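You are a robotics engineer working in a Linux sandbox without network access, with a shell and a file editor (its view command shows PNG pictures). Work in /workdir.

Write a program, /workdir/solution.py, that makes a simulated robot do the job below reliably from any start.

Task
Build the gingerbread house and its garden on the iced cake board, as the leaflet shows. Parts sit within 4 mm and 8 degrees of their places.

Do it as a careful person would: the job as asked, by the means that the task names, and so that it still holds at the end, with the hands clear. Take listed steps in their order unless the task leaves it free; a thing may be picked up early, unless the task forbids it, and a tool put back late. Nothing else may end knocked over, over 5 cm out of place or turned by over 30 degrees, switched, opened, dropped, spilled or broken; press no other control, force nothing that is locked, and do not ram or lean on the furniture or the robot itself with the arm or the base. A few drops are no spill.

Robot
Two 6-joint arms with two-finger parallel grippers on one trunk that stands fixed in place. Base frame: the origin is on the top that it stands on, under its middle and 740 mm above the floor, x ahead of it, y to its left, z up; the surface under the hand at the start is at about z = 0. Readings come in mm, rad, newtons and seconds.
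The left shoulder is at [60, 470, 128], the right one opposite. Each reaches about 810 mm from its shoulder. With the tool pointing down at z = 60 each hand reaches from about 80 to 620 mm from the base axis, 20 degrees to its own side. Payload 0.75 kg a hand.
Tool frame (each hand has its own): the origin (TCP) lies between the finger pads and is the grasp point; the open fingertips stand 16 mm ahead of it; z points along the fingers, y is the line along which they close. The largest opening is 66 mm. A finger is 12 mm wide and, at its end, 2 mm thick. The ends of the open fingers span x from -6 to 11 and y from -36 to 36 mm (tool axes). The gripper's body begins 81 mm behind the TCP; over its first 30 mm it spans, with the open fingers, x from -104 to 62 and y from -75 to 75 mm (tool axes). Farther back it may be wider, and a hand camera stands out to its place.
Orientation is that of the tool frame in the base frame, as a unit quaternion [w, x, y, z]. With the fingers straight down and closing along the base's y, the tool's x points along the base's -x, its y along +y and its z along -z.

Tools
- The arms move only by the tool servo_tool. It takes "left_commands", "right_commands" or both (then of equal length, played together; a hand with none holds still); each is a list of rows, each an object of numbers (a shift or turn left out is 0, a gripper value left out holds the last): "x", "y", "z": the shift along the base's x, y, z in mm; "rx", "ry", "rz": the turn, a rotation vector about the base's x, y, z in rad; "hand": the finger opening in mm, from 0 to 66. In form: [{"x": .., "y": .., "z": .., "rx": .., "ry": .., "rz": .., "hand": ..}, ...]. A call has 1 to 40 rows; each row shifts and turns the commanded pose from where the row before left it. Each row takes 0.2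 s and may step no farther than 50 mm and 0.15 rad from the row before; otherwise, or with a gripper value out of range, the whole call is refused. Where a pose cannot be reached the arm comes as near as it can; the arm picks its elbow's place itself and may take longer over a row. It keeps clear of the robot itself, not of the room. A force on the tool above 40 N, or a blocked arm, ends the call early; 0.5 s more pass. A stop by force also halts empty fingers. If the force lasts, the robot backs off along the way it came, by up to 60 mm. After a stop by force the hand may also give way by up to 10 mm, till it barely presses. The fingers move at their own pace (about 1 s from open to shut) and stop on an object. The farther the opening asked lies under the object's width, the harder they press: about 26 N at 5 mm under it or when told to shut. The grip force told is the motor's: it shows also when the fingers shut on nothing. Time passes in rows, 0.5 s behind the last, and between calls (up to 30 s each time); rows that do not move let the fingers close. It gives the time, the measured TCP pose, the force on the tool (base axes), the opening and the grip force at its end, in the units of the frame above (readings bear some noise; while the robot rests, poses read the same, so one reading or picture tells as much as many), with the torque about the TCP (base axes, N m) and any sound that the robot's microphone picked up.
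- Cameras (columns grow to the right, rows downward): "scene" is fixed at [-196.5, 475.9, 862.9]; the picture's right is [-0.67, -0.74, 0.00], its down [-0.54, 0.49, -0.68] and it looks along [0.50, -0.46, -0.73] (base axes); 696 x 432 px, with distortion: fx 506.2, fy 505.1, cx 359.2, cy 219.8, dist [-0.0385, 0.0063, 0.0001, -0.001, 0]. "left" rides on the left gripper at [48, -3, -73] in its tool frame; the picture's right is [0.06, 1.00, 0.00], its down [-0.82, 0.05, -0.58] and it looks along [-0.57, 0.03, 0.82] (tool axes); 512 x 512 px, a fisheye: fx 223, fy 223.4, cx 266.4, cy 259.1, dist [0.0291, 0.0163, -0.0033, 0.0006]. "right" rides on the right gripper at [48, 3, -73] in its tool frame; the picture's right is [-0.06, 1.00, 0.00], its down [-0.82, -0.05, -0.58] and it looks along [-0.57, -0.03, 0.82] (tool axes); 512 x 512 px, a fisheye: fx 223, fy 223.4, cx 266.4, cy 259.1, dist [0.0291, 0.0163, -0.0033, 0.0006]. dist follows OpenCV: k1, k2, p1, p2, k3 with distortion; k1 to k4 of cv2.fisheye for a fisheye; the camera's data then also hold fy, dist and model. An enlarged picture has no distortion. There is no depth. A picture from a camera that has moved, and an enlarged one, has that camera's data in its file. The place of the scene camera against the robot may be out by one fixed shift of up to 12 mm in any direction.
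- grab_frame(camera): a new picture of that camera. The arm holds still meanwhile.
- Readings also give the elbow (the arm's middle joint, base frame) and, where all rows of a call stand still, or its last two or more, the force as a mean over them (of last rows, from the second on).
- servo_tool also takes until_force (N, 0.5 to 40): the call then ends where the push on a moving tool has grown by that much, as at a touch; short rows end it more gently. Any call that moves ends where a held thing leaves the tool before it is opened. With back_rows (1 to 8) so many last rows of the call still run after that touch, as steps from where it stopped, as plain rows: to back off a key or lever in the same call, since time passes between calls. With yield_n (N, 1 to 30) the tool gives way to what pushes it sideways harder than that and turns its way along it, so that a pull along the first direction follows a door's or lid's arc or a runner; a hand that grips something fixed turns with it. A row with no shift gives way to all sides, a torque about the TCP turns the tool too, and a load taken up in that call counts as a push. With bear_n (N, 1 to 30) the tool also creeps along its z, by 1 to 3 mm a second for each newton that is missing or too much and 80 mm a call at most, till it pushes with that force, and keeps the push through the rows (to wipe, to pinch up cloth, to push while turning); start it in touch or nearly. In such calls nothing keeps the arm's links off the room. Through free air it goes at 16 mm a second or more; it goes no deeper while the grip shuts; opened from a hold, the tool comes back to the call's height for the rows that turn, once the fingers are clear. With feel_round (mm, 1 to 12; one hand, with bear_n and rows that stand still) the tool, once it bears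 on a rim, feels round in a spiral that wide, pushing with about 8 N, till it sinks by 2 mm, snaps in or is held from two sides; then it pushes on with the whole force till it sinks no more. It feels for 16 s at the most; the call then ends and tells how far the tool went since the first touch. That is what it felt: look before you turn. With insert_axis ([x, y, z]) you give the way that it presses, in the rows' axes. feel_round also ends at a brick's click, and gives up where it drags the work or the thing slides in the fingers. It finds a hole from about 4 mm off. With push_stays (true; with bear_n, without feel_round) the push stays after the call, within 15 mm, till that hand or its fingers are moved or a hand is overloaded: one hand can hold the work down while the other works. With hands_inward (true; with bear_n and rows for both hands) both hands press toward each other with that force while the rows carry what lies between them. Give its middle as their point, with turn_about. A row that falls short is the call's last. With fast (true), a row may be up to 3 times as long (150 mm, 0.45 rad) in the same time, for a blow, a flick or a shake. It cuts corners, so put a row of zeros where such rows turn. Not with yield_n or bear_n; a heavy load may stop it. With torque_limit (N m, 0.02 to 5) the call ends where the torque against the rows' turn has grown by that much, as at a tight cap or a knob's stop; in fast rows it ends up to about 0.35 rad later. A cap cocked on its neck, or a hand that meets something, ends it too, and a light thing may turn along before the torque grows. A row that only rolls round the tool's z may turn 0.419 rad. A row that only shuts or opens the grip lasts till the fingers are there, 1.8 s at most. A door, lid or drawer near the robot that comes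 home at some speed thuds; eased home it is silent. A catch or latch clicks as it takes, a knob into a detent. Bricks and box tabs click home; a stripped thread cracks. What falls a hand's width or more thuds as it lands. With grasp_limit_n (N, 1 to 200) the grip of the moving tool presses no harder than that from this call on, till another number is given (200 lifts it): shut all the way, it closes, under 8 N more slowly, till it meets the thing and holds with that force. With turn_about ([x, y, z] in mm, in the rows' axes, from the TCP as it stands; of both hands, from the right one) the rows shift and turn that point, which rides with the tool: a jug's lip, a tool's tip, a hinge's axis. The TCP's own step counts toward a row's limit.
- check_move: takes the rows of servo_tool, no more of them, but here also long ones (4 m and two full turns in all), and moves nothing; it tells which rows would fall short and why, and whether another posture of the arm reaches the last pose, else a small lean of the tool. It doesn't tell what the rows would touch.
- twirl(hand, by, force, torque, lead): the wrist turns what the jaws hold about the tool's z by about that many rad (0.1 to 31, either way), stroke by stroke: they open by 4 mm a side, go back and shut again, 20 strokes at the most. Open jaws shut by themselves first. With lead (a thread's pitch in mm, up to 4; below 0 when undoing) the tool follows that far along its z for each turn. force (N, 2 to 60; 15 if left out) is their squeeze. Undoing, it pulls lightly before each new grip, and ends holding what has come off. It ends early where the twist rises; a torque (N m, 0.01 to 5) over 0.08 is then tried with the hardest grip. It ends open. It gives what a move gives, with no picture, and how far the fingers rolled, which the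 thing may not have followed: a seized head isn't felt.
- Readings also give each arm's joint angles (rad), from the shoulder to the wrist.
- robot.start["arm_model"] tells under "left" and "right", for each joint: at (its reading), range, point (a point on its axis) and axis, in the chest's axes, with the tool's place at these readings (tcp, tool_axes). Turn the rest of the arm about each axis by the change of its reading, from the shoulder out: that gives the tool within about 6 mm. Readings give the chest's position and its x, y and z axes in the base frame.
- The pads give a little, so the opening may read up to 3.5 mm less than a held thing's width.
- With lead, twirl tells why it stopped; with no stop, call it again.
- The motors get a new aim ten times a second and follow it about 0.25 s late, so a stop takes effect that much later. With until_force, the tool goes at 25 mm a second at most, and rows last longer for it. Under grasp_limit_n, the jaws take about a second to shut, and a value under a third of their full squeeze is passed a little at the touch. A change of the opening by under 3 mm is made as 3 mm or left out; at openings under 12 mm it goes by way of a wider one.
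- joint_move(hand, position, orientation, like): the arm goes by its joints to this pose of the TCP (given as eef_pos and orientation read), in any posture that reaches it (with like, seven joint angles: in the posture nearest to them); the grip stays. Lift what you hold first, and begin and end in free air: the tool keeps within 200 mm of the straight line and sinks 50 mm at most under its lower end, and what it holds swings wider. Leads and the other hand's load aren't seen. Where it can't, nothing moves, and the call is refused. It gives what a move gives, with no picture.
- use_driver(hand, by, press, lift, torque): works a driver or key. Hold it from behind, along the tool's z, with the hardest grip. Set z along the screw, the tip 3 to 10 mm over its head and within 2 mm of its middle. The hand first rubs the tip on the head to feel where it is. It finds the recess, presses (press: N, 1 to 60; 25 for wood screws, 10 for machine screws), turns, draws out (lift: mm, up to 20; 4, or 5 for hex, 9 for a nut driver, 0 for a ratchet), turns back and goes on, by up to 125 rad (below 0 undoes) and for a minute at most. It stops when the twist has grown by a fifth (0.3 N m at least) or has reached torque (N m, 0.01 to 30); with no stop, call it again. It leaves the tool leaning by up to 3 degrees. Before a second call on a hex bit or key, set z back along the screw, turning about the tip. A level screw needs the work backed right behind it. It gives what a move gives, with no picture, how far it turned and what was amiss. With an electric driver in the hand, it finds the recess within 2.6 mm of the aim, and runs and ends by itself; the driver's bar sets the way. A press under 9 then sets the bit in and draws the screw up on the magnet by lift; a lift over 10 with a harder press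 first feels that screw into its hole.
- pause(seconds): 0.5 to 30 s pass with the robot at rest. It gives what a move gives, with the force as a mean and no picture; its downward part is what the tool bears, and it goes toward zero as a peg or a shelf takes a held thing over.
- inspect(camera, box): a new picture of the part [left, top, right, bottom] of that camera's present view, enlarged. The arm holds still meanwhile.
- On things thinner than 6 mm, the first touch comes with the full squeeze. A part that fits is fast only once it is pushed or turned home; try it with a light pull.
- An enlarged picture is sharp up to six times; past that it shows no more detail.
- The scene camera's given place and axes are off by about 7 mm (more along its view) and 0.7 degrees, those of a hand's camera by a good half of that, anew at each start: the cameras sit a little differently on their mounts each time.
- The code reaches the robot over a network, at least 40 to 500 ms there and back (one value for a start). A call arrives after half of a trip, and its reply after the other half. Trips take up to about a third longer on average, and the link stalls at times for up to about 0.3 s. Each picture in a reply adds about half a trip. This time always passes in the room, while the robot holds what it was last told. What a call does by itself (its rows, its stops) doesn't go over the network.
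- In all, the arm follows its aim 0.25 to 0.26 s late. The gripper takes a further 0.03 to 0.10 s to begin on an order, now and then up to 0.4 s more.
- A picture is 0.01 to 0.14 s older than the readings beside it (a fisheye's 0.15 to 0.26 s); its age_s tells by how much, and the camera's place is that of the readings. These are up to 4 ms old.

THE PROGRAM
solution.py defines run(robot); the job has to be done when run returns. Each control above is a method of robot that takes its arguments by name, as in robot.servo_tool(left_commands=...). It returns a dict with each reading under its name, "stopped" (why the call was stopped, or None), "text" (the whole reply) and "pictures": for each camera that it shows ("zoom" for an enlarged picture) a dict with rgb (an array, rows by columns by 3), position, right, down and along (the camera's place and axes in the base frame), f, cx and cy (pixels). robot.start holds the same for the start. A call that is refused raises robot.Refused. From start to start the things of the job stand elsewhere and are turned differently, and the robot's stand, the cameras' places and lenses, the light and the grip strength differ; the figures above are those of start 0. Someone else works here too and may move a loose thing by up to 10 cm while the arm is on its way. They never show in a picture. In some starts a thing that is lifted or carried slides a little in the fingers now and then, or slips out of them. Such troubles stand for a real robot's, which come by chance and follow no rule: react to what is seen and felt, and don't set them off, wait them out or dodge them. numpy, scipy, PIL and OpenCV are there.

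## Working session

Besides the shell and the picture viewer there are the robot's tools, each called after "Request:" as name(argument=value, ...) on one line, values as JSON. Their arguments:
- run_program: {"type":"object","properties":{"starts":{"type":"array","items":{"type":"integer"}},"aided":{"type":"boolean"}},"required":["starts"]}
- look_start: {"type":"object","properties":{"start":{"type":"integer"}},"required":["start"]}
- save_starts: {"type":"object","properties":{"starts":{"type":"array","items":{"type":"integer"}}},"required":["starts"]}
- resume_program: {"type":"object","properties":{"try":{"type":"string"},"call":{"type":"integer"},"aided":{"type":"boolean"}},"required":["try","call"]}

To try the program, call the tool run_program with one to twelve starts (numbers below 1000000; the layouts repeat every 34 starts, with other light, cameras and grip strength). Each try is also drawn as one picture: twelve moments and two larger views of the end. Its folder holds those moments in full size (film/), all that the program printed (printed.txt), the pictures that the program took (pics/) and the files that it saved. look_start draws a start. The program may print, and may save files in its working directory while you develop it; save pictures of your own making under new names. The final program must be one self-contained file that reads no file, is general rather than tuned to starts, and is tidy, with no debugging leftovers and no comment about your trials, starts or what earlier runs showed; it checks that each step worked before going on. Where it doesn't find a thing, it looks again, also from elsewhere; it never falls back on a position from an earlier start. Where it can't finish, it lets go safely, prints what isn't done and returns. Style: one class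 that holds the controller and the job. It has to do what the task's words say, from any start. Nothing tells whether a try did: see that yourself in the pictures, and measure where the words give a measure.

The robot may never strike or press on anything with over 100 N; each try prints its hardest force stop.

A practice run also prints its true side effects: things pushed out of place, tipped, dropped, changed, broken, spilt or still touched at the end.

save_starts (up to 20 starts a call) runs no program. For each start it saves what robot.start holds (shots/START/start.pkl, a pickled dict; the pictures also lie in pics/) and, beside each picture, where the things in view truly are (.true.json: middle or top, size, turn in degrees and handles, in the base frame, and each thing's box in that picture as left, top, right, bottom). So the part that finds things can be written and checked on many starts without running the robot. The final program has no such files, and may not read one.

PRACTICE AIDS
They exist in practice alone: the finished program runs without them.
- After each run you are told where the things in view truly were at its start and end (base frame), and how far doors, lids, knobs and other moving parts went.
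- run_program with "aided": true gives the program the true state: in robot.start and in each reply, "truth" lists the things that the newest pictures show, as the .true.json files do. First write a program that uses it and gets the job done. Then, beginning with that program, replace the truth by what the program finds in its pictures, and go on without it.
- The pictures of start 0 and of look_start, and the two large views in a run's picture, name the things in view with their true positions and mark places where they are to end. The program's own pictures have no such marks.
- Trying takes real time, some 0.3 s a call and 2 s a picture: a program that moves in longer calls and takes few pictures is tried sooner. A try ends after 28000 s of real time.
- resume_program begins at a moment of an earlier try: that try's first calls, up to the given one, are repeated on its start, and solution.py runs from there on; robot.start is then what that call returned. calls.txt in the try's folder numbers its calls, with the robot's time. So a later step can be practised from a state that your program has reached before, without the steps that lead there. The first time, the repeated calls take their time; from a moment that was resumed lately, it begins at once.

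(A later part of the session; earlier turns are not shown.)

```bash
cd /workdir; cat src/geo.py src/vision.py
```

```text
import numpy as np
import cv2
from types import SimpleNamespace as Record
from scipy.linalg import block_diag
from scipy.sparse.csgraph import dijkstra
from scipy.spatial import ConvexHull
from scipy.spatial.distance import cdist
from scipy.spatial.transform import Rotation


# ---------------------------------------------------------------- poses

def unit(v):
    v = np.asarray(v, float)
    return v / np.maximum(np.linalg.norm(v, axis=-1, keepdims=True), 1e-12)


def turn(vector):
    """Rotation matrix of a rotation vector."""
    return cv2.Rodrigues(np.asarray(vector, float).reshape(3, 1))[0]


def turn_vector(matrix):
    return Rotation.from_matrix(matrix[:3, :3]).as_rotvec()


def pose(x=0.0, y=0.0, z=0.0, yaw=0.0, pitch=0.0, roll=0.0):
    """A shift in mm and turns in degrees about z, then the new y, then the new x."""
    T = np.eye(4)
    T[:3, :3] = Rotation.from_euler('ZYX', [yaw, pitch, roll], degrees=True).as_matrix()
    T[:3, 3] = x, y, z
    return T


def frame(position, axes):
    T = np.eye(4)
    T[:3, :3], T[:3, 3] = axes, position
    return T


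def inverse(T):
    return frame(-T[:3, :3].T @ T[:3, 3], T[:3, :3].T)


def carry(T, points):
    return np.asarray(points, float) @ T[:3, :3].T + T[:3, 3]


def nudged(T, step):
    """T shifted by step[:3] and turned about its origin by step[3:], both in the outer axes."""
    return frame(T[:3, 3] + step[:3], turn(step[3:]) @ T[:3, :3])


def gap(A, B):
    """The step that nudges A to B."""
    return np.r_[B[:3, 3] - A[:3, 3], turn_vector(B[:3, :3] @ A[:3, :3].T)]


def heading(T):
    return np.degrees(np.arctan2(T[1, 0], T[0, 0]))


def spread(*values):
    """Standard deviations of a pose: three in mm and three in degrees (or one of each)."""
    values = np.repeat(values, 6 // len(values)).astype(float)
    return np.r_[values[:3], np.radians(values[3:])]


# ---------------------------------------------------------------- solids

def solid(*groups):
    """A rigid body from groups of (colour, list of point sets); each point set spans a convex piece."""
    pieces, edges = [], []
    for colour, clouds in groups:
        for cloud in clouds:
            cloud = np.asarray(cloud, float)
            hull = ConvexHull(cloud)
            planes = hull.equations[np.unique(hull.equations.round(4) + 0.0, axis=0, return_index=True)[1]]
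            middle = (cloud.min(0) + cloud.max(0)) / 2
            for face, corners in enumerate(hull.simplices):
                for k, other in enumerate(hull.neighbors[face]):
                    a, b = hull.equations[face, :3], hull.equations[other, :3]
                    if other > face and a @ b < 0.9999:
                        edges.append((*cloud[np.delete(corners, k)], a, b, [len(pieces)] * 3))
            pieces.append((planes, middle, np.linalg.norm(cloud - middle, axis=1).max(), colour, cloud))
    planes = np.tile([0.0, 0.0, 0.0, -1.0], (len(pieces), max(len(p[0]) for p in pieces), 1))
    for k, piece in enumerate(pieces):
        planes[k, :len(piece[0])] = piece[0]
    edges = np.array(edges)
    dots = [np.linspace(a, b, int(min(np.linalg.norm(b - a) / 4, 40)) + 2) for a, b in edges[:, :2]]
    clouds = [p[4] for p in pieces]
    lows, highs = np.array([c.min(0) for c in clouds]), np.array([c.max(0) for c in clouds])
    return Record(planes=planes, middles=np.array([p[1] for p in pieces]), radii=np.array([p[2] for p in pieces]),
                  colours=np.array([p[3] for p in pieces]), clouds=clouds, corners=np.vstack(clouds),
                  edges=edges[:, :4], owners=edges[:, 4, 0].astype(int), lows=lows, highs=highs,
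                  dots=np.unique(np.vstack(dots).round(1), axis=0), middle=(lows.min(0) + highs.max(0)) / 2,
                  half=(highs.max(0) - lows.min(0)) / 2)


def placed(body, T):
    return Record(body=body, T=T)


def plate(outline, thickness, y=0.0):
    """A convex outline in x and z, made thick along y."""
    return np.array([(x, y + side * thickness / 2, z) for x, z in outline for side in (-1, 1)], float)


def block(xs, ys, zs):
    return np.array([(x, y, z) for x in xs for y in ys for z in zs], float)


def lathe(rings, x=0.0, y=0.0, sides=20):
    """A round piece about the z axis from (radius, height) pairs."""
    angles = np.arange(sides) * 2 * np.pi / sides
    return np.array([(x + r * np.cos(a), y + r * np.sin(a), z) for r, z in rings for a in angles])


def mirrored(clouds):
    return [np.asarray(cloud, float) * [side, 1, 1] for cloud in clouds for side in (1, -1)]


def cast(body, T, origin, rays):
    """Distance along each unit ray to the body at pose T (inf where it misses), and the piece that it meets."""
    start, rays = (origin - T[:3, 3]) @ T[:3, :3], rays @ T[:3, :3]
    offsets = body.middles - start
    along = rays @ offsets.T
    ray, piece = np.nonzero(((offsets ** 2).sum(1) - along ** 2 < body.radii ** 2) & (along > -body.radii))
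    depth, met = np.full(len(rays), np.inf), np.zeros(len(rays), int)
    if len(ray):
        height = (body.planes[:, :, :3] @ start + body.planes[:, :, 3])[piece]
        rate = np.einsum('npk,nk->np', body.planes[piece, :, :3], rays[ray])
        rate[rate == 0] = 1e-12
        crossing = -height / rate
        enter = np.where(rate < 0, crossing, 0.0).max(1).clip(0)
        hit = np.nonzero(enter < np.where(rate > 0, crossing, np.inf).min(1))[0]
        hit = hit[np.argsort(-enter[hit])]
        depth[ray[hit]], met[ray[hit]] = enter[hit], piece[hit]
    return depth, met


def distances(body, points, limit):
    """About how far points in the body's frame lie outside of it, up to limit; below zero within it."""
    result = np.full(len(points), float(limit))
    near = np.nonzero((np.abs(points - body.middle) < body.half + limit).all(1))[0]
    boxes = np.maximum(body.lows - points[near, None], points[near, None] - body.highs).max(-1)
    point, piece = np.nonzero(boxes < limit)
    heights = np.einsum('npk,nk->np', body.planes[piece, :, :3], points[near[point]]) + body.planes[piece, :, 3]
    np.minimum.at(result, near[point], np.maximum(heights.max(1), boxes[point, piece]))
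    return result


def clearance(group, others, limit=12.0, floor=0.0):
    """The least distance between two groups of things, up to limit; the search ends below floor."""
    for a in group:
        back = inverse(a.T)
        for b in others:
            T = back @ b.T
            apart, spans = carry(T, b.body.middle) - a.body.middle, np.abs(T[:3, :3])
            if (np.abs(apart) < a.body.half + spans @ b.body.half + limit).all() and \
                    (np.abs(apart @ T[:3, :3]) < b.body.half + a.body.half @ spans + limit).all():
                limit = distances(a.body, carry(T, b.body.dots), limit).min()
                if limit >= floor:
                    limit = distances(b.body, carry(inverse(T), a.body.dots), limit).min()
                if limit < floor:
                    return limit
    return limit


def rim(body, T, eye, step):
    """Points on the outlines of the body's pieces as seen from eye; step is their spacing as an angle.

    Gives the points, the outward directions (both in the body's frame) and their pieces."""
    eye = (eye - T[:3, 3]) @ T[:3, :3]
    a, b, first, second = body.edges.transpose(1, 0, 2)
    sight = unit((a + b) / 2 - eye)
    on = np.nonzero((first * sight).sum(1) * (second * sight).sum(1) < 0)[0]
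    size = np.linalg.norm(np.cross(unit(a[on] - eye), unit(b[on] - eye)), axis=1) / step
    counts = np.floor(size + (on * 0.618) % 1).astype(int)
    edge = np.repeat(on, counts)
    share = (np.arange(len(edge)) - np.repeat(np.cumsum(counts) - counts, counts) + 0.5) / np.repeat(counts, counts)
    points = a[edge] + share[:, None] * (b - a)[edge]
    out = unit(np.cross((b - a)[edge], points - eye))
    out *= np.sign((out * (first + second)[edge]).sum(1))[:, None]
    return points, out, body.owners[edge]


# ---------------------------------------------------------------- cameras

def project(view, points):
    """Pixels of points that are given in the camera's frame."""
    x, y, z = np.moveaxis(points, -1, 0)
    k = view.dist
    if view.model == 'fisheye':
        r = np.maximum(np.hypot(x, y), 1e-9)
        t = np.arctan2(r, z)
        t2 = np.minimum(t * t, 2.5)
        scale = t * (1 + t2 * (k[0] + t2 * (k[1] + t2 * (k[2] + t2 * k[3])))) / r
        x, y = x * scale, y * scale
    else:
        z = np.maximum(z, 1e-3)
        x, y = x / z, y / z
        if view.model == 'radial':
            r2 = np.minimum(x * x + y * y, 2.0)
            scale = 1 + r2 * (k[0] + r2 * (k[1] + r2 * k[4]))
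            x, y = (x * scale + 2 * k[2] * x * y + k[3] * (r2 + 2 * x * x),
                    y * scale + 2 * k[3] * x * y + k[2] * (r2 + 2 * y * y))
    return np.stack([view.f * x + view.cx, view.fy * y + view.cy], -1)


def unproject(view, pixels):
    """Unit rays of pixels, in the camera's frame."""
    pixels = np.asarray(pixels, float).reshape(-1, 1, 2)
    K = np.array([[view.f, 0, view.cx], [0, view.fy, view.cy], [0, 0, 1]])
    undo = cv2.fisheye.undistortPoints if view.model == 'fisheye' else cv2.undistortPoints
    return unit(np.c_[undo(pixels, K, view.dist)[:, 0], np.ones(len(pixels))])


def sample(image, pixels):
    """The image's values at pixels, interpolated; NaN outside of it."""
    flat = np.clip(pixels, -9, 9999).reshape(-1, 2).astype(np.float32)
    count = len(flat)
    flat = np.vstack([flat, np.zeros((1024 - count % 1024, 2), np.float32)]).reshape(-1, 1024, 2)
    values = cv2.remap(image, flat, None, cv2.INTER_LINEAR, borderMode=cv2.BORDER_CONSTANT, borderValue=(np.nan,) * 4)
    return values.reshape((-1,) + image.shape[2:])[:count].reshape(pixels.shape[:-1] + image.shape[2:])
from geo import *

# ---------------------------------------------------------------- pictures

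BLUE, WHITE, GINGER, COCOA, GREEN, RED, YELLOW, STRIPED, BLACK, WOOD, OTHER = range(11)


def as_view(picture, tint=(1.0, 1.0, 1.0)):
    """A picture with its camera's lens and its pose as it was read, with the colour cast taken out."""
    axes = np.stack([picture['right'], picture['down'], picture['along']], 1)
    u, _, v = np.linalg.svd(axes)
    model = picture.get('model', 'pinhole')
    return Record(raw=np.asarray(picture['rgb']), rgb=np.asarray(picture['rgb'], np.float32) / np.float32(tint),
                  read=frame(picture['position'], u @ v), model=model, f=float(picture['f']),
                  fy=float(picture.get('fy', picture['f'])), cx=picture['cx'] - 0.5, cy=picture['cy'] - 0.5,
                  dist=np.array(picture.get('dist', [0.0] * 5), float), masks={})


def white_of(pixels):
    """The colour cast and brightness of a camera, from pixels of which the bright grey ones show white things."""
    pixels = np.asarray(pixels, float).reshape(-1, 3)
    pale = pixels[(pixels.min(1) > 90) & (pixels.max(1) < 1.3 * pixels.min(1))]
    unclipped = pale[pale.max(1) < 252]
    if len(unclipped) < 20:
        return np.ones(3)
    cast_of_light = np.median(unclipped / unclipped[:, 1:2], axis=0)
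    return cast_of_light * np.percentile(pale[:, 1], 70) / 215


def ramp(values, low, high):
    return np.clip((values - low) / (high - low), 0, 1)


def likeness(view, colour):
    """How much each pixel looks like one of the kit's colours, from 0 to 1."""
    if colour not in view.masks:
        r, g, b = np.moveaxis(cv2.GaussianBlur(view.rgb, (0, 0), 0.8) + 6, -1, 0)
        warm, deep, top = np.log(r / g), np.log(g / b), np.maximum(r, g)
        view.masks[colour] = {
            BLUE: lambda: ramp(-warm - deep, 0.09, 0.22) * ramp(b, 35, 50),
            WHITE: lambda: ramp(np.abs(warm + deep), 0.36, 0.2) * ramp(np.abs(warm), 0.2, 0.1) * ramp(g, 70, 100),
            GINGER: lambda: ramp(warm, 0.33, 0.48) * ramp(deep, 0.05, 0.2),
            COCOA: lambda: ramp(warm, 0.14, 0.28) * ramp(top, 150, 115) * ramp(warm - deep, -0.08, 0.06),
            GREEN: lambda: ramp(-warm, 0.03, 0.2) * ramp(deep, 0.1, 0.25),
            RED: lambda: ramp(warm - 1.5 * deep.clip(0), 0.3, 0.6) * ramp(r, 50, 70),
            YELLOW: lambda: ramp(deep - warm, 0.33, 0.6) * ramp(np.abs(warm - 0.25), 0.25, 0.15),
            STRIPED: lambda: ramp(deep, 0.24, 0.12) * ramp(top, 50, 70),
            BLACK: lambda: ramp(top, 85, 60) * ramp(np.abs(warm), 0.22, 0.14) * ramp(np.abs(deep), 0.3, 0.2),
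            WOOD: lambda: ramp(deep, 0.12, 0.24) * ramp(warm, -0.05, 0.03) * ramp(warm, 0.45, 0.33),
        }[colour]().astype(np.float32)
    return view.masks[colour]


def first_met(things, origin, rays):
    """Depth, colour and thing's number of what each ray meets first."""
    depth, colour, which = np.full(len(rays), np.inf), np.full(len(rays), OTHER), np.full(len(rays), -1)
    for k, thing in enumerate(things):
        d, piece = cast(thing.body, thing.T, origin, rays)
        nearer = d < depth
        depth[nearer], colour[nearer], which[nearer] = d[nearer], thing.body.colours[piece[nearer]], k
    return depth, colour, which


def white_in(view, thing, things):
    """The camera's white, from the pixels that show a thing's white pieces."""
    pixels = block(np.arange(40, 470, 4), np.arange(40, 470, 4), [0])[:, :2]
    _, colour, which = first_met(things, view.T[:3, 3], unproject(view, pixels) @ view.T[:3, :3].T)
    own = (colour == WHITE) & np.array([each is thing for each in things])[which]
    return white_of(view.raw[pixels[own, 1].astype(int), pixels[own, 0].astype(int)])


def outline(view, thing, things, spacing=4.0, margin=2.5):
    """Points on the visible outline of a thing, with their outward directions and the colours on both sides."""
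    eye = view.T[:3, 3]
    points, out, piece = rim(thing.body, thing.T, eye, spacing / view.f)
    world = carry(thing.T, points)
    local = carry(inverse(view.T), world)
    pixels = project(view, local)
    reach = np.linalg.norm(local, axis=1)
    height, width = view.rgb.shape[:2]
    keep = (local[:, 2] > 0.4 * reach) & (pixels > 3).all(1) & (pixels < [width - 4, height - 4]).all(1)
    keep &= thing.body.colours[piece] != OTHER
    points, out, piece, world, reach = points[keep], out[keep], piece[keep], world[keep], reach[keep]
    aside = out @ thing.T[:3, :3].T * (reach / view.f)[:, None]
    rays = unit(np.vstack([world, world - margin * aside, world + 0.3 * aside, world + margin * aside]) - eye)
    depth, colour, which = (a.reshape(4, -1) for a in first_met(things, eye, rays))
    own = thing.body.colours[piece]
    keep = (depth[0] > reach - 0.6) & (colour[1] == own) & (colour[2] == colour[3])
    keep &= depth[2:].min(0) > reach * (1 - 3 * margin / view.f) - 2
    keep &= (colour[2] != own) | (depth[2] > reach + 6)
    return Record(view=view, thing=thing, points=points[keep], out=out[keep], inside=own[keep], outside=colour[2][keep])


def in_picture(line):
    """Pixels and outward normals of an outline's points."""
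    view = line.view
    T = inverse(view.T) @ line.thing.T
    local = carry(T, line.points)
    pixels = project(view, local)
    along = project(view, local + 0.1 * unit(np.cross(local, line.out @ T[:3, :3].T))) - pixels
    normals = unit(along[:, ::-1] * [1, -1])
    outward = project(view, local + 0.1 * line.out @ T[:3, :3].T) - pixels
    return pixels, normals * np.sign((normals * outward).sum(1))[:, None]


def find_edges(line, reach):
    """Looks along each outline point's normal, up to reach pixels, for the edge of its colour."""
    view, half = line.view, 3
    pixels, normals = in_picture(line)
    count = len(pixels)
    steps = np.arange(-reach - 2 * half, reach + 2 * half + 1)
    path = pixels[:, None] + steps[:, None] * normals[:, None]
    across = 1.2 * (normals[:, ::-1] * [1, -1])[:, None]
    rgb = sum(sample(view.rgb, path + k * across) for k in (-1, 0, 1)) / 3
    like = np.zeros(path.shape[:2], np.float32)
    for colour in np.unique(line.inside):
        like[line.inside == colour] = sample(likeness(view, colour), path[line.inside == colour])
    dark = sample(likeness(view, BLACK), path)

    def sides(values):
        inner = sum(values[:, half - k:values.shape[1] - half - k] for k in range(1, half + 1)) / half
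        return inner, sum(values[:, half + k:values.shape[1] - half + k] for k in range(1, half + 1)) / half

    inner, outer = sides(like)
    mix = rgb - 0.6 * rgb.mean(-1, keepdims=True)
    before, after = sides(mix)
    contrast = np.linalg.norm(before - after, axis=-1)
    same = (line.inside == line.outside)[:, None]
    score = np.where(same, np.minimum(inner, outer) * ramp(contrast, 2, 14), inner - outer)
    score = np.nan_to_num(score * np.where((line.outside == BLACK)[:, None], 1, 1 - sides(dark)[1]))[:, half:-half]
    offsets = steps[2 * half:-2 * half]
    best = np.argmax(score * np.exp(-0.5 * (offsets / (reach + 1.0)) ** 2), axis=1)
    rows = np.arange(count)
    way = unit((before - after)[rows, best + half])
    slope = np.nan_to_num(-np.gradient((mix * way[:, None]).sum(-1), axis=1)).clip(0)
    slope = cv2.GaussianBlur(slope, (5, 1), 0.9) if count else slope
    near = best[:, None] + 2 * half + np.arange(-2, 3)
    peak = near[rows, np.argmax(slope[rows[:, None], near], axis=1)]
    left, middle, right = (slope[rows, peak + k] for k in (-1, 0, 1))
    bend = 2 * middle - left - right
    line.found = (score[rows, best] > 0.35) & (middle >= left) & (middle >= right) & (bend > 1e-3)
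    line.offsets = steps[peak] + 0.5 * (right - left) / np.maximum(bend, 1e-3)
    line.targets, line.normals = pixels + line.offsets[:, None] * normals, normals
    return line


def pixel_rates(view, world):
    """How the pixels of points move as the points move along the outer axes."""
    local = carry(inverse(view.T), world)
    return np.stack([project(view, local + 0.05 * axis) - project(view, local - 0.05 * axis)
                     for axis in view.T[:3, :3]], -1) / 0.1


def stencil(view, thing, things, widths=(2, 5, 9), limit=400):
    """Points just within and just around a thing's outline, with the colour that they have or lack."""
    line = outline(view, thing, things, spacing=3.0)
    keep = line.inside != line.outside
    eye, world = view.T[:3, 3], carry(thing.T, line.points[keep])
    aside = line.out[keep] @ thing.T[:3, :3].T * np.linalg.norm(world - eye, axis=1)[:, None] / view.f
    steps = np.r_[widths, np.negative(widths)]
    points = (world + steps[:, None, None] * aside).reshape(-1, 3)
    colours, within = np.tile(line.inside[keep], len(steps)), np.repeat(steps < 0, len(world))
    met = first_met(things, eye, unit(points - eye))[1]
    chosen = np.nonzero((met == colours) == within)[0]
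    chosen = np.random.default_rng(0).permutation(chosen)[:limit]
    within = within[chosen]
    weights = np.where(within, 1 / max(within.sum(), 8), -1 / max((~within).sum(), 8))
    return Record(view=view, points=points[chosen], colours=colours[chosen], weights=weights)


def agreement(marks, moved=None):
    """How well a stencil fits its picture, up to 1; moved holds its points for many poses."""
    pixels = project(marks.view, carry(inverse(marks.view.T), marks.points if moved is None else moved))
    total = np.zeros(pixels.shape[:-2])
    for colour in np.unique(marks.colours):
        own = marks.colours == colour
        total += np.nan_to_num(sample(likeness(marks.view, colour), pixels[..., own, :])) @ marks.weights[own]
    return total
```

```bash
cd /workdir; cat src/arm.py src/world.py src/kit.py
```

```text
from geo import *

# ---------------------------------------------------------------- the arms

SIDE = {'left': -1, 'right': 1}
UPPER_ARM, FOREARM, HAND = (59.55, 300.0), 300.0, 200.0
TOOL_AXES = np.array([[0.0, 0, 1], [0, 1, 0], [-1, 0, 0]])
DOWN = pose(pitch=180)
JOINT_LOW, JOINT_HIGH = np.array([[-30, -50, 30, -150, 12, -170], [110, 66, 150, 150, 121, 170]])


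def links(hand, q):
    """The frames of the six joints and of the tool at the joint angles q."""
    s, (waist, shoulder, elbow, twist, wrist, roll) = SIDE[hand], q
    steps = [((60, -470 * s, 128), (0, 0, s * waist)), ((0, 0, 0), (0, shoulder, 0)),
             ((UPPER_ARM[0], 0, UPPER_ARM[1]), (0, elbow - np.pi / 2, 0)), ((FOREARM, 0, 0), (s * twist, 0, 0)),
             ((0, 0, 0), (0, wrist, 0)), ((0, 0, 0), (s * roll, 0, 0))]
    frames = [np.eye(4)]
    for shift, vector in steps:
        frames.append(frames[-1] @ frame(shift, turn(vector)))
    return frames[1:] + [frames[-1] @ frame((HAND, 0, 0), TOOL_AXES)]


def forward(hand, q):
    return links(hand, q)[-1]


def jacobian(hand, q):
    """How the tool shifts and turns with each joint."""
    frames, s = links(hand, q), SIDE[hand]
    axes = np.array([sign * T[:3, k] for T, k, sign in zip(frames, (2, 1, 1, 0, 1, 0), (s, 1, 1, s, 1, s))])
    return np.c_[np.cross(axes, frames[-1][:3, 3] - np.array([T[:3, 3] for T in frames[:6]])), axes].T


def backward(hand, T):
    """The joint angles, elbow up, that give the tool's poses T; beyond its reach the arm is stretched out."""
    s, upper = SIDE[hand], np.hypot(*UPPER_ARM)
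    x, y, z = np.moveaxis(T[..., :3, 3] - HAND * T[..., :3, 2] - [60, -470 * s, 128], -1, 0)
    span, lean = np.sqrt(x * x + y * y + z * z), np.arctan2(*UPPER_ARM)
    at_shoulder = np.arccos(np.clip((upper ** 2 + span ** 2 - FOREARM ** 2) / (2 * upper * span), -1, 1))
    bend = np.arccos(np.clip((span ** 2 - upper ** 2 - FOREARM ** 2) / (2 * upper * FOREARM), -1, 1))
    waist, shoulder, elbow = np.arctan2(y, x), np.arctan2(np.hypot(x, y), z) - at_shoulder - lean, bend + lean
    forearm = Rotation.from_euler('ZY', np.stack([waist, shoulder + elbow - np.pi / 2], -1).reshape(-1, 2))
    M = forearm.inv().as_matrix().reshape(T.shape[:-2] + (3, 3)) @ T[..., :3, :3] @ TOOL_AXES.T
    return np.stack([s * waist, shoulder, elbow, s * np.arctan2(M[..., 1, 0], -M[..., 2, 0]),
                     np.arccos(np.clip(M[..., 0, 0], -1, 1)), s * np.arctan2(M[..., 0, 1], M[..., 0, 2])], -1)


def leeway(q):
    """How many degrees postures keep from the joints' limits, and from swinging the elbow out beyond the table."""
    waist, shoulder = q[..., 0], q[..., 1]
    room = 90 + (300 * np.sin(shoulder) - 25) * np.sin(waist) - 40 * np.abs(np.cos(waist))
    degrees = np.degrees(q)
    return np.minimum(np.minimum(degrees - JOINT_LOW, JOINT_HIGH - degrees).min(-1), room / 4)


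def loads(hand, q):
    """About how hard gravity turns each joint, in N m."""
    frames, s = links(hand, q), SIDE[hand]
    masses = np.array([0.8, 0.4, 0.45, 0.12, 0.65])
    centres = np.array([carry(frames[k], p) for k, p in (
        (1, (20, 0, 210)), (2, (100, 0, 0)), (3, (250, 0, 0)), (4, (45, 0, 10)), (6, (-15, 0, -100)))])
    axes = [sign * T[:3, k] for T, k, sign in zip(frames, (2, 1, 1, 0, 1, 0), (s, 1, 1, s, 1, s))]
    return np.array([axes[j] @ np.cross(masses[max(j - 1, 0):] @ (centres[max(j - 1, 0):] - frames[j][:3, 3]),
                                        (0, 0, -9.81e-3)) for j in range(6)])


def error_shares(hand, q):
    """How the joints' true angles differ from their readings: by fixed offsets, and by giving under load."""
    return np.c_[np.eye(6), np.diag(loads(hand, q) - [0, 7, 5, 0, 0, 0])[:, 1:5]]
from vision import *
from arm import *

# ---------------------------------------------------------------- what the robot believes
# Arms, cameras and things form a tree of frames. One Kalman filter holds the errors of all of them.


def add_node(belief, parent, local, sigma=None, **more):
    """A new frame at local on its parent; with sigma, its pose is among the unknowns."""
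    item = Record(parent=parent, local=local, slot=None, **more)
    if sigma is not None:
        item.slot = slice(len(belief.P), len(belief.P) + len(sigma))
        belief.P = block_diag(belief.P, np.diag(sigma ** 2))
    belief.nodes.append(item)
    settle(belief)
    return item


def about(rates, lever):
    """Shifts and turns of a rigid body, taken at a point that lies lever away."""
    return np.vstack([rates[:3] + np.cross(rates[3:].T, lever).T, rates[3:]])


def settle(belief):
    """Works out each frame's pose T, and the rates at which it moves with the unknowns."""
    def depth(item):
        return 0 if item.parent is None else 1 + depth(item.parent)

    for item in sorted(belief.nodes, key=depth):
        item.rates = np.zeros((6, len(belief.P)))
        if hasattr(item, 'q'):
            shares = error_shares(item.hand, item.q)
            q = item.q + shares @ item.local
            item.T, item.rates[:, item.slot] = forward(item.hand, q), jacobian(item.hand, q) @ shares
            continue
        base = np.eye(4) if item.parent is None else item.parent.T
        item.T = base @ item.local
        if item.parent is not None:
            item.rates = about(item.parent.rates, item.T[:3, 3] - base[:3, 3])
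        if item.slot is not None:
            item.rates[:3, item.slot][:, :3] = item.rates[3:, item.slot][:, 3:] = base[:3, :3]
    for view in belief.views:
        view.T = view.camera.T


def shift(belief, step):
    for item in belief.nodes:
        if item.slot is not None:
            item.local = item.local + step[item.slot] if hasattr(item, 'q') else nudged(item.local, step[item.slot])
    settle(belief)


def loosen(belief, item, sigma, axes=np.eye(3), keep=1.0, pivot=(0, 0, 0)):
    """Adds doubt about a frame's pose along the given axes of its parent, with turns about pivot on the frame."""
    belief.P[item.slot] *= keep
    belief.P[:, item.slot] *= keep
    root = about(np.kron(np.eye(2), axes) * sigma, -item.local[:3, :3] @ pivot)
    belief.P[item.slot, item.slot] += root @ root.T


def reparent(belief, item, parent):
    """Hangs a frame on another parent, where it is; the doubt about it goes along."""
    base = np.eye(4) if parent is None else parent.T
    own = item.rates - (0 if parent is None else about(parent.rates, item.T[:3, 3] - base[:3, 3]))
    change = np.eye(len(belief.P))
    change[item.slot] = np.kron(np.eye(2), base[:3, :3].T) @ own
    belief.P = change @ belief.P @ change.T
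    item.parent, item.local = parent, inverse(base) @ item.T
    loosen(belief, item, spread(0.05, 0.05))
    settle(belief)


def relative_rates(view, thing, point):
    """How a thing moves against a camera with the unknowns, as a shift of point and a turn about it."""
    return about(thing.rates, point - thing.T[:3, 3]) - about(view.camera.rates, point - view.T[:3, 3])


def search(belief, pairs, tries=1200):
    """The likely change of the unknowns at which the outlines fit best, and that fit.

    Each of the pairs holds a view, a thing, and all the things that may hide it there."""
    stencils = [(stencil(*pair, limit=max(120, 400 // len(pairs))), pair[1]) for pair in pairs]
    stencils = [(marks, thing, marks.points.mean(0)) for marks, thing in stencils if len(marks.points) > 12]
    if not stencils:
        return np.zeros(len(belief.P)), 0.0
    rates = [relative_rates(marks.view, thing, centre) for marks, thing, centre in stencils]
    motion = 0
    for (marks, _, centre), rate in zip(stencils, rates):
        moves = pixel_rates(marks.view, marks.points)
        J = np.concatenate([moves, np.cross((marks.points - centre)[:, None], moves)], -1).reshape(-1, 6)
        motion = motion + rate.T @ (J.T @ J) @ rate / len(marks.points) / len(stencils)
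    root = np.linalg.cholesky(belief.P + 1e-12 * np.eye(len(belief.P)))
    sizes, ways = np.linalg.eigh(root.T @ motion @ root)
    sizes, ways = sizes[-6:].clip(0), root @ ways[:, -6:]
    rng = np.random.default_rng(1)
    pool = np.vstack([np.zeros(6), rng.normal(size=(int(np.clip(sizes.sum() * 6, 100, tries)), 6)) * 1.2])
    for pixels in (6.0, 4.0, 2.5, 1.5, 1.0, 0.7):
        fit = 0
        for (marks, _, centre), rate in zip(stencils, rates):
            steps = pool @ (rate @ ways).T
            turns = Rotation.from_rotvec(steps[:, 3:]).as_matrix().transpose(0, 2, 1)
            fit = fit + agreement(marks, (marks.points - centre) @ turns + (centre + steps[:, :3])[:, None])
        order = np.argsort(0.003 * (pool ** 2).sum(1) - fit / len(stencils))
        best, quality = pool[order[0]], fit[order[0]] / len(stencils)
        elite = pool[order[:int(6 * pixels) + 4]]
        scatter = 0.7 * rng.normal(size=(200, 6)) / np.sqrt(2 + sizes / pixels ** 2)
        pool = np.vstack([elite, elite[rng.integers(len(elite), size=200)] + scatter])
    return ways @ best, float(quality)


def evidence(belief, lines, scale):
    """The normal equations of the edges found, with those that lie far off weighed down."""
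    H, g = np.zeros_like(belief.P), np.zeros(len(belief.P))
    for line in lines:
        if line.found.any():
            view, normals = line.view, line.normals[line.found]
            points = carry(line.thing.T, line.points[line.found])
            local = carry(inverse(view.T), points)
            miss = ((line.targets[line.found] - project(view, local)) * normals).sum(1)
            pull = np.einsum('nk,nkj->nj', normals, pixel_rates(view, points))
            J = np.c_[pull, np.cross(points - line.thing.T[:3, 3], pull)]
            noise = 0.6 ** 2 + (0.25 * view.f / np.linalg.norm(local, axis=1)) ** 2
            weight = 1 / (1 + miss ** 2 / (scale ** 2 + noise / 3)) ** 2 / (noise + scale ** 2)
            rate = relative_rates(view, line.thing, line.thing.T[:3, 3])
            H += rate.T @ (J.T @ (J * weight[:, None])) @ rate
            g += rate.T @ (J.T @ (weight * miss))
    return H, g


def refine(belief, pairs, moved, reaches=(5, 3, 2)):
    """Fits the unknowns, which have been moved from their prior, to the pairs' edges; gives the outlines."""
    for reach in reaches:
        lines = [find_edges(outline(*pair), reach) for pair in pairs]
        for _ in range(3):
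            H, g = evidence(belief, lines, reach / 4)
            after = np.linalg.solve(np.eye(len(g)) + belief.P @ H, belief.P)
            step = after @ (g + H @ moved) - moved
            shift(belief, step)
            moved = moved + step
    belief.P = (after + after.T) / 2
    return lines
from vision import *
from arm import *

# ---------------------------------------------------------------- the gripper

PINCH = np.array([3.2, 0.0, 10.0])
FINGERS = [solid((BLACK, [np.r_[block((-1.8, 8.2), (-0.1, 1.6), [15]), block((-18.3, 17), (4.5, 21.6), [-30])] * flip]),
                 (OTHER, [np.r_[block((-18, 17), (5, 21), [-29]), block((-30, 31), (3, 27), (-41, -54)),
                                block((-21, 21), (4, 26), [-75])] * flip])) for flip in ([1, 1, 1], [1, -1, 1])]
PALM = solid((OTHER, [block((-24, 24), (-75, 75), (-75, -102)), block((24, 60), (-13, 13), (-72, -100)),
                      block((-104, -30), (-26, 26), (-91, -140)), block((-38, 38), (-38, 38), (-102, -240))]))
FOREARM_BODY = solid((OTHER, [block((-40, 300), (-42, 42), (-38, 38))]))
ROOM = placed(solid((OTHER, [block((-200, 700), (-700, 700), (-40, 0)), lathe([(62, 0), (62, 45), (35, 700)], sides=8),
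                             plate([(470, 0), (700, 0), (700, 420)], 800, -50)])), np.eye(4))

# ---------------------------------------------------------------- the kit, in mm
# A biscuit's frame lies in the middle of its foot, with x along it and z up. A roof's frame lies under it.

THICK, ICING, TRAY = 6.65, 14.0, 10.0


def biscuits(*outlines):
    return [plate(outline, THICK) for outline in outlines]


def oblong(left, right, low, high):
    return [(left, low), (right, low), (right, high), (left, high)]


def gable_body(doorway):
    sides = biscuits(oblong(36, 44, 0, 30.2), [(44, 0), (58, 0), (58, 50), (50.9, 57.1), (44, 64)],
                     [(50.9, 57.1), (58.7, 63.5), (64.3, 57.7), (58, 50)])
    sides += biscuits(oblong(13, 36, 0, doorway)) if doorway else []
    middle = biscuits([(-36, doorway), (36, doorway), (36, 72), (0, 108), (-36, 72)])
    return solid((GINGER, mirrored(sides) + middle))


def notched(half, height, notch, depth, flare):
    """A slab with two notches in its foot, where it crosses the gables."""
    inner, outer = 40 - notch, 40 + notch
    ends = biscuits([(outer + flare[0], 0), (half, 0), (half, depth), (outer, depth), (outer, flare[1])])
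    middle = [(side * x, z) for x, z in ((inner - flare[0], 0), (inner, flare[1]), (inner, depth)) for side in (1, -1)]
    return mirrored(ends) + biscuits(middle, oblong(-half, half, depth, height))


def tree_body(split):
    sides = biscuits([(4.2, 0), (26.7, 0), (14.6, 24.2), (4.2, 24.2)],
                     [(4.2, 24.2), (21.6, 24.2), (9.5, 47.2), (4.2, 47.2)])
    if split:
        sides += biscuits([(4.2, 47.2), (15.6, 47.2), (6.9, 61.6), (4.2, 61.6)])
        return solid((GREEN, mirrored(sides) + biscuits(oblong(-4.2, 4.2, 0, 31.6))))
    top = biscuits(oblong(-4.2, 4.2, 32.7, 47.2), [(-15.6, 47.2), (15.6, 47.2), (0, 73)])
    return solid((GREEN, mirrored(sides) + top))


def cane_body():
    bend = [(11.1 * (1 - np.cos(np.radians(a))), 55.9 + 11.1 * np.sin(np.radians(a)), a) for a in range(0, 181, 30)]
    rings = [carry(pose(x, 0, z, pitch=a), lathe([(3.9, 0)], sides=12))
             for x, z, a in [(0, 0, 0)] + bend + [(22.2, 52.3, 0)]]
    return solid((STRIPED, [np.r_[a, b] for a, b in zip(rings, rings[1:])]))


def board_body():
    def rail(x, y, yaw, offset, length):
        profile = [(0, 0), (4.25, 0), (4.25, 11.35), (3.75, 11.7), (1.5, 11.7), (0, 9.5)]
        return carry(pose(x, y, ICING, yaw) @ pose(offset), plate(profile, length))

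    def rails(x, y, yaw, length):
        return [rail(x, y, yaw + side, 4.23, length) for side in (90, -90)]

    def stops(x, y, yaw, offset):
        return [rail(x, y, yaw + side, offset, 8.8) for side in (0, 180)]

    blue = rails(0, 85, 0, 61) + stops(0, 85, 0, 59.2) + stops(0, 5, 0, 59.2)
    blue += rails(-21, -25, 90, 16.7) + stops(-21, -25, 90, 13.1) + [lathe([(9, ICING), (9, ICING + 16.1)], 92, -40)]
    blue += mirrored(rails(24, 5, 0, 13) + rails(80, -98, 0, 46.9) + stops(80, -98, 0, 33.2)
                     + rails(102, 34.5, 90, 11.5) + rails(102, 65.5, 90, 11.5) + stops(102, 50, 90, 28.1)
                     + [lathe([(10.5, ICING), (10.5, ICING + 16.2)], 26, -98)])
    path = [lathe([(7.15, ICING - 1), (7.15, ICING + 0.5)], x, -26 - 19 * k)
            for k, x in enumerate((-0.85, 4.35, 8.9, 5.7, -0.2))]
    return solid((BLUE, blue), (COCOA, path), (WHITE, [block((-138, 138), (-118, 118), (0, 10.5)),
                                                       block((-134, 134), (-114, 114), (1, ICING))]))


def across(points, yaws, width, cost=0.0, pitch=0.0):
    """Lines along which the fingers may close: through points, along the y axis turned by each yaw."""
    return [(pose(*point, yaw) @ pose(roll=pitch), width, cost) for point in points for yaw in yaws]


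def faces(body, step, to_biscuit=np.eye(4)):
    """Lines through a biscuit's faces, a little within its rim."""
    grid = block(np.arange(-9, 10) * step, [0], np.arange(1, 110, step))
    ring = carry(pose(roll=90), lathe([(1, 0)], sides=12))
    covered = [(distances(body, carry(to_biscuit, (grid[:, None] + radius * ring).reshape(-1, 3)), 1) < 0)
               .reshape(len(grid), -1).mean(1) for radius in (2.0, 5.5, 16.0)]
    return [(to_biscuit @ pose(*point), 7.0, 4 * (1 - share))
            for point, core, share, wide in zip(grid, *covered) if core == 1 and share > 0.55 and wide < 1]


def rack(length):
    return solid((OTHER, [block((-length / 2, length / 2), (-8.5, 8.5), (-TRAY, 12))]))


def kind(body, lines, rests, holder=None, twin=True):
    """A sort of part: its body, where it can be pinched, how it can lie, and what holds it upright on a tray."""
    size = np.prod(body.highs - body.lows, axis=1)
    rests = [pose(z=-carry(T, body.corners)[:, 2].min()) @ T for T in rests]
    return Record(body=body, lines=lines, rests=rests, holder=holder, grasps=None, templates={},
                  centre=size @ body.middles / size.sum(), twins=[pose(), pose(yaw=180)] if twin else [pose()])


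def make_kinds():
    flat = [pose(), pose(roll=90)]
    roof_frame = pose(0, -41.7, THICK / 2, roll=-90)
    window, doorway, pointed, split = gable_body(0), gable_body(47.8), tree_body(False), tree_body(True)
    wall = solid((GINGER, notched(57.8, 59.5, 4.23, 30.5, (2, 1.5))))
    slab = (GINGER, [carry(roof_frame, piece) for piece in notched(57.6, 83.4, 4.83, 13.9, (1.9, 3.7))])
    roof = solid(slab, (RED, [lathe([(8.6, THICK), (8.6, 16.4), (6.55, 22.8)], sides=14)]))
    fence = solid((GINGER, biscuits(*[[(x, 0), (x + 16, 0), (x + 16, 25.5), (x + 8, 33.4), (x, 25.5)]
                                      for x in (-32, -16, 0, 16)])))
    arch = [(11.85 * np.cos(a), 31.2 + 12.15 * np.sin(a)) for a in np.linspace(0, np.pi, 9)]
    door = solid((COCOA, biscuits([(-11.85, 0), (11.85, 0)] + arch)))
    disc = lathe([(12.55, -3.4), (13.9, -2), (13.9, 2), (12.55, 3.4)], sides=24)
    lollipop = solid((YELLOW, [carry(pose(z=53.2, roll=90), disc)]), (WHITE, [lathe([(2.5, 0), (2.5, 40)], sides=10)]))
    chimney = solid((COCOA, mirrored([plate([(0, 13.2), (13.1, 0), (15.7, 0), (15.7, 34), (0, 34)], 21.6)])),
                    (WHITE, [block((-16.35, 16.35), (-11.35, 11.35), (34, 36.9))]))
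    prongs = across([(51, 0, 38), (-51, 0, 38)], [90], 14, 3)
    boughs = across([(0, 0, 25)], [90], 43, 3) + across([(0, 0, 48)], [90], 31, 4)
    socket = solid((OTHER, [lathe([(10, -TRAY), (10, 16)], sides=12)]))
    round_about = range(0, 180, 30)
    return {
        'window gable': kind(window, faces(window, 7) + prongs, flat, rack(62)),
        'doorway gable': kind(doorway, faces(doorway, 7) + across([(35.5, 0, 24), (-35.5, 0, 24)], [90], 45, 3), flat, rack(62)),
        'wall': kind(wall, faces(wall, 6.5) + across([(0, 0, 30)], [0], 60, 3, 90), flat, rack(62)),
        'door': kind(door, faces(door, 5) + across([(0, 0, 15), (0, 0, 28)], [90], 24, 2), flat, rack(17)),
        'roof': kind(roof, across([(0, 0, 14)], round_about, 17.4) + across([(0, 0, 16.5)], round_about, 17.4, 1) + [
            (T, width, cost + 3) for T, width, cost in faces(solid(slab), 12.5, roof_frame @ pose(z=6))],
            [pose(), pose(roll=158), pose(roll=202)], twin=False),
        'chimney': kind(chimney, across([(0, 0, 24)], [0], 22) + across([(0, 0, 24)], [90], 32, 0.5)
                        + across([(9, 0, 16), (-9, 0, 16)], [0], 22, 1), flat + [pose(pitch=90), pose(roll=180)]),
        'split-top tree': kind(split, faces(split, 4.5) + boughs, flat, rack(40)),
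        'pointed tree': kind(pointed, faces(pointed, 4.5) + boughs, flat, rack(40)),
        'fence': kind(fence, faces(fence, 4) + across([(8, 0, 17), (-8, 0, 17)], [0], 34, 3, 90), flat, rack(47)),
        'lollipop': kind(lollipop, across([(0, 0, 53), (0, 0, 58)], [0], 7) + across([(0, 0, 53)], [90], 28, 2)
                         + across([(0, 0, 28)], round_about, 5, 2), [pose(), pose(roll=89)], socket),
        'cane': kind(cane_body(), across([(3.3, 0, 63.7), (11.1, 0, 67), (0, 0, 55)], [0], 8)
                     + across([(0, 0, 30), (0, 0, 45)], round_about, 8, 1.5), flat + [pose(roll=-90)], socket, twin=False)}


# The leaflet's steps: the part, its place on the board, and the height over that place at which it first touches.
LEAFLET = ([('window gable', pose(0, 85, ICING), 11.7), ('doorway gable', pose(0, 5, ICING), 11.7)]
           + [('wall', pose(x, 45, ICING, 90), 72.0) for x in (40, -40)]
           + [('door', pose(-21, -25, ICING, 90), 11.7)]
           + [('roof', pose(31.1 * s, 45, ICING + 77.1, 90 * s, roll=45), 14.0) for s in (1, -1)]
           + [('chimney', pose(0, 67, ICING + 104.7), 8.0)]
           + [('split-top tree', pose(x, 50, ICING, 90), 11.7) for x in (102, -102)]
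           + [('pointed tree', pose(x, 50, ICING), 61.8) for x in (102, -102)]
           + [('fence', pose(x, -98, ICING), 11.7) for x in (80, -80)]
           + [('lollipop', pose(92, -40, ICING), 16.2)]
           + [('cane', pose(26 * s, -98, ICING, 90 - 90 * s), 16.2) for s in (1, -1)])
```

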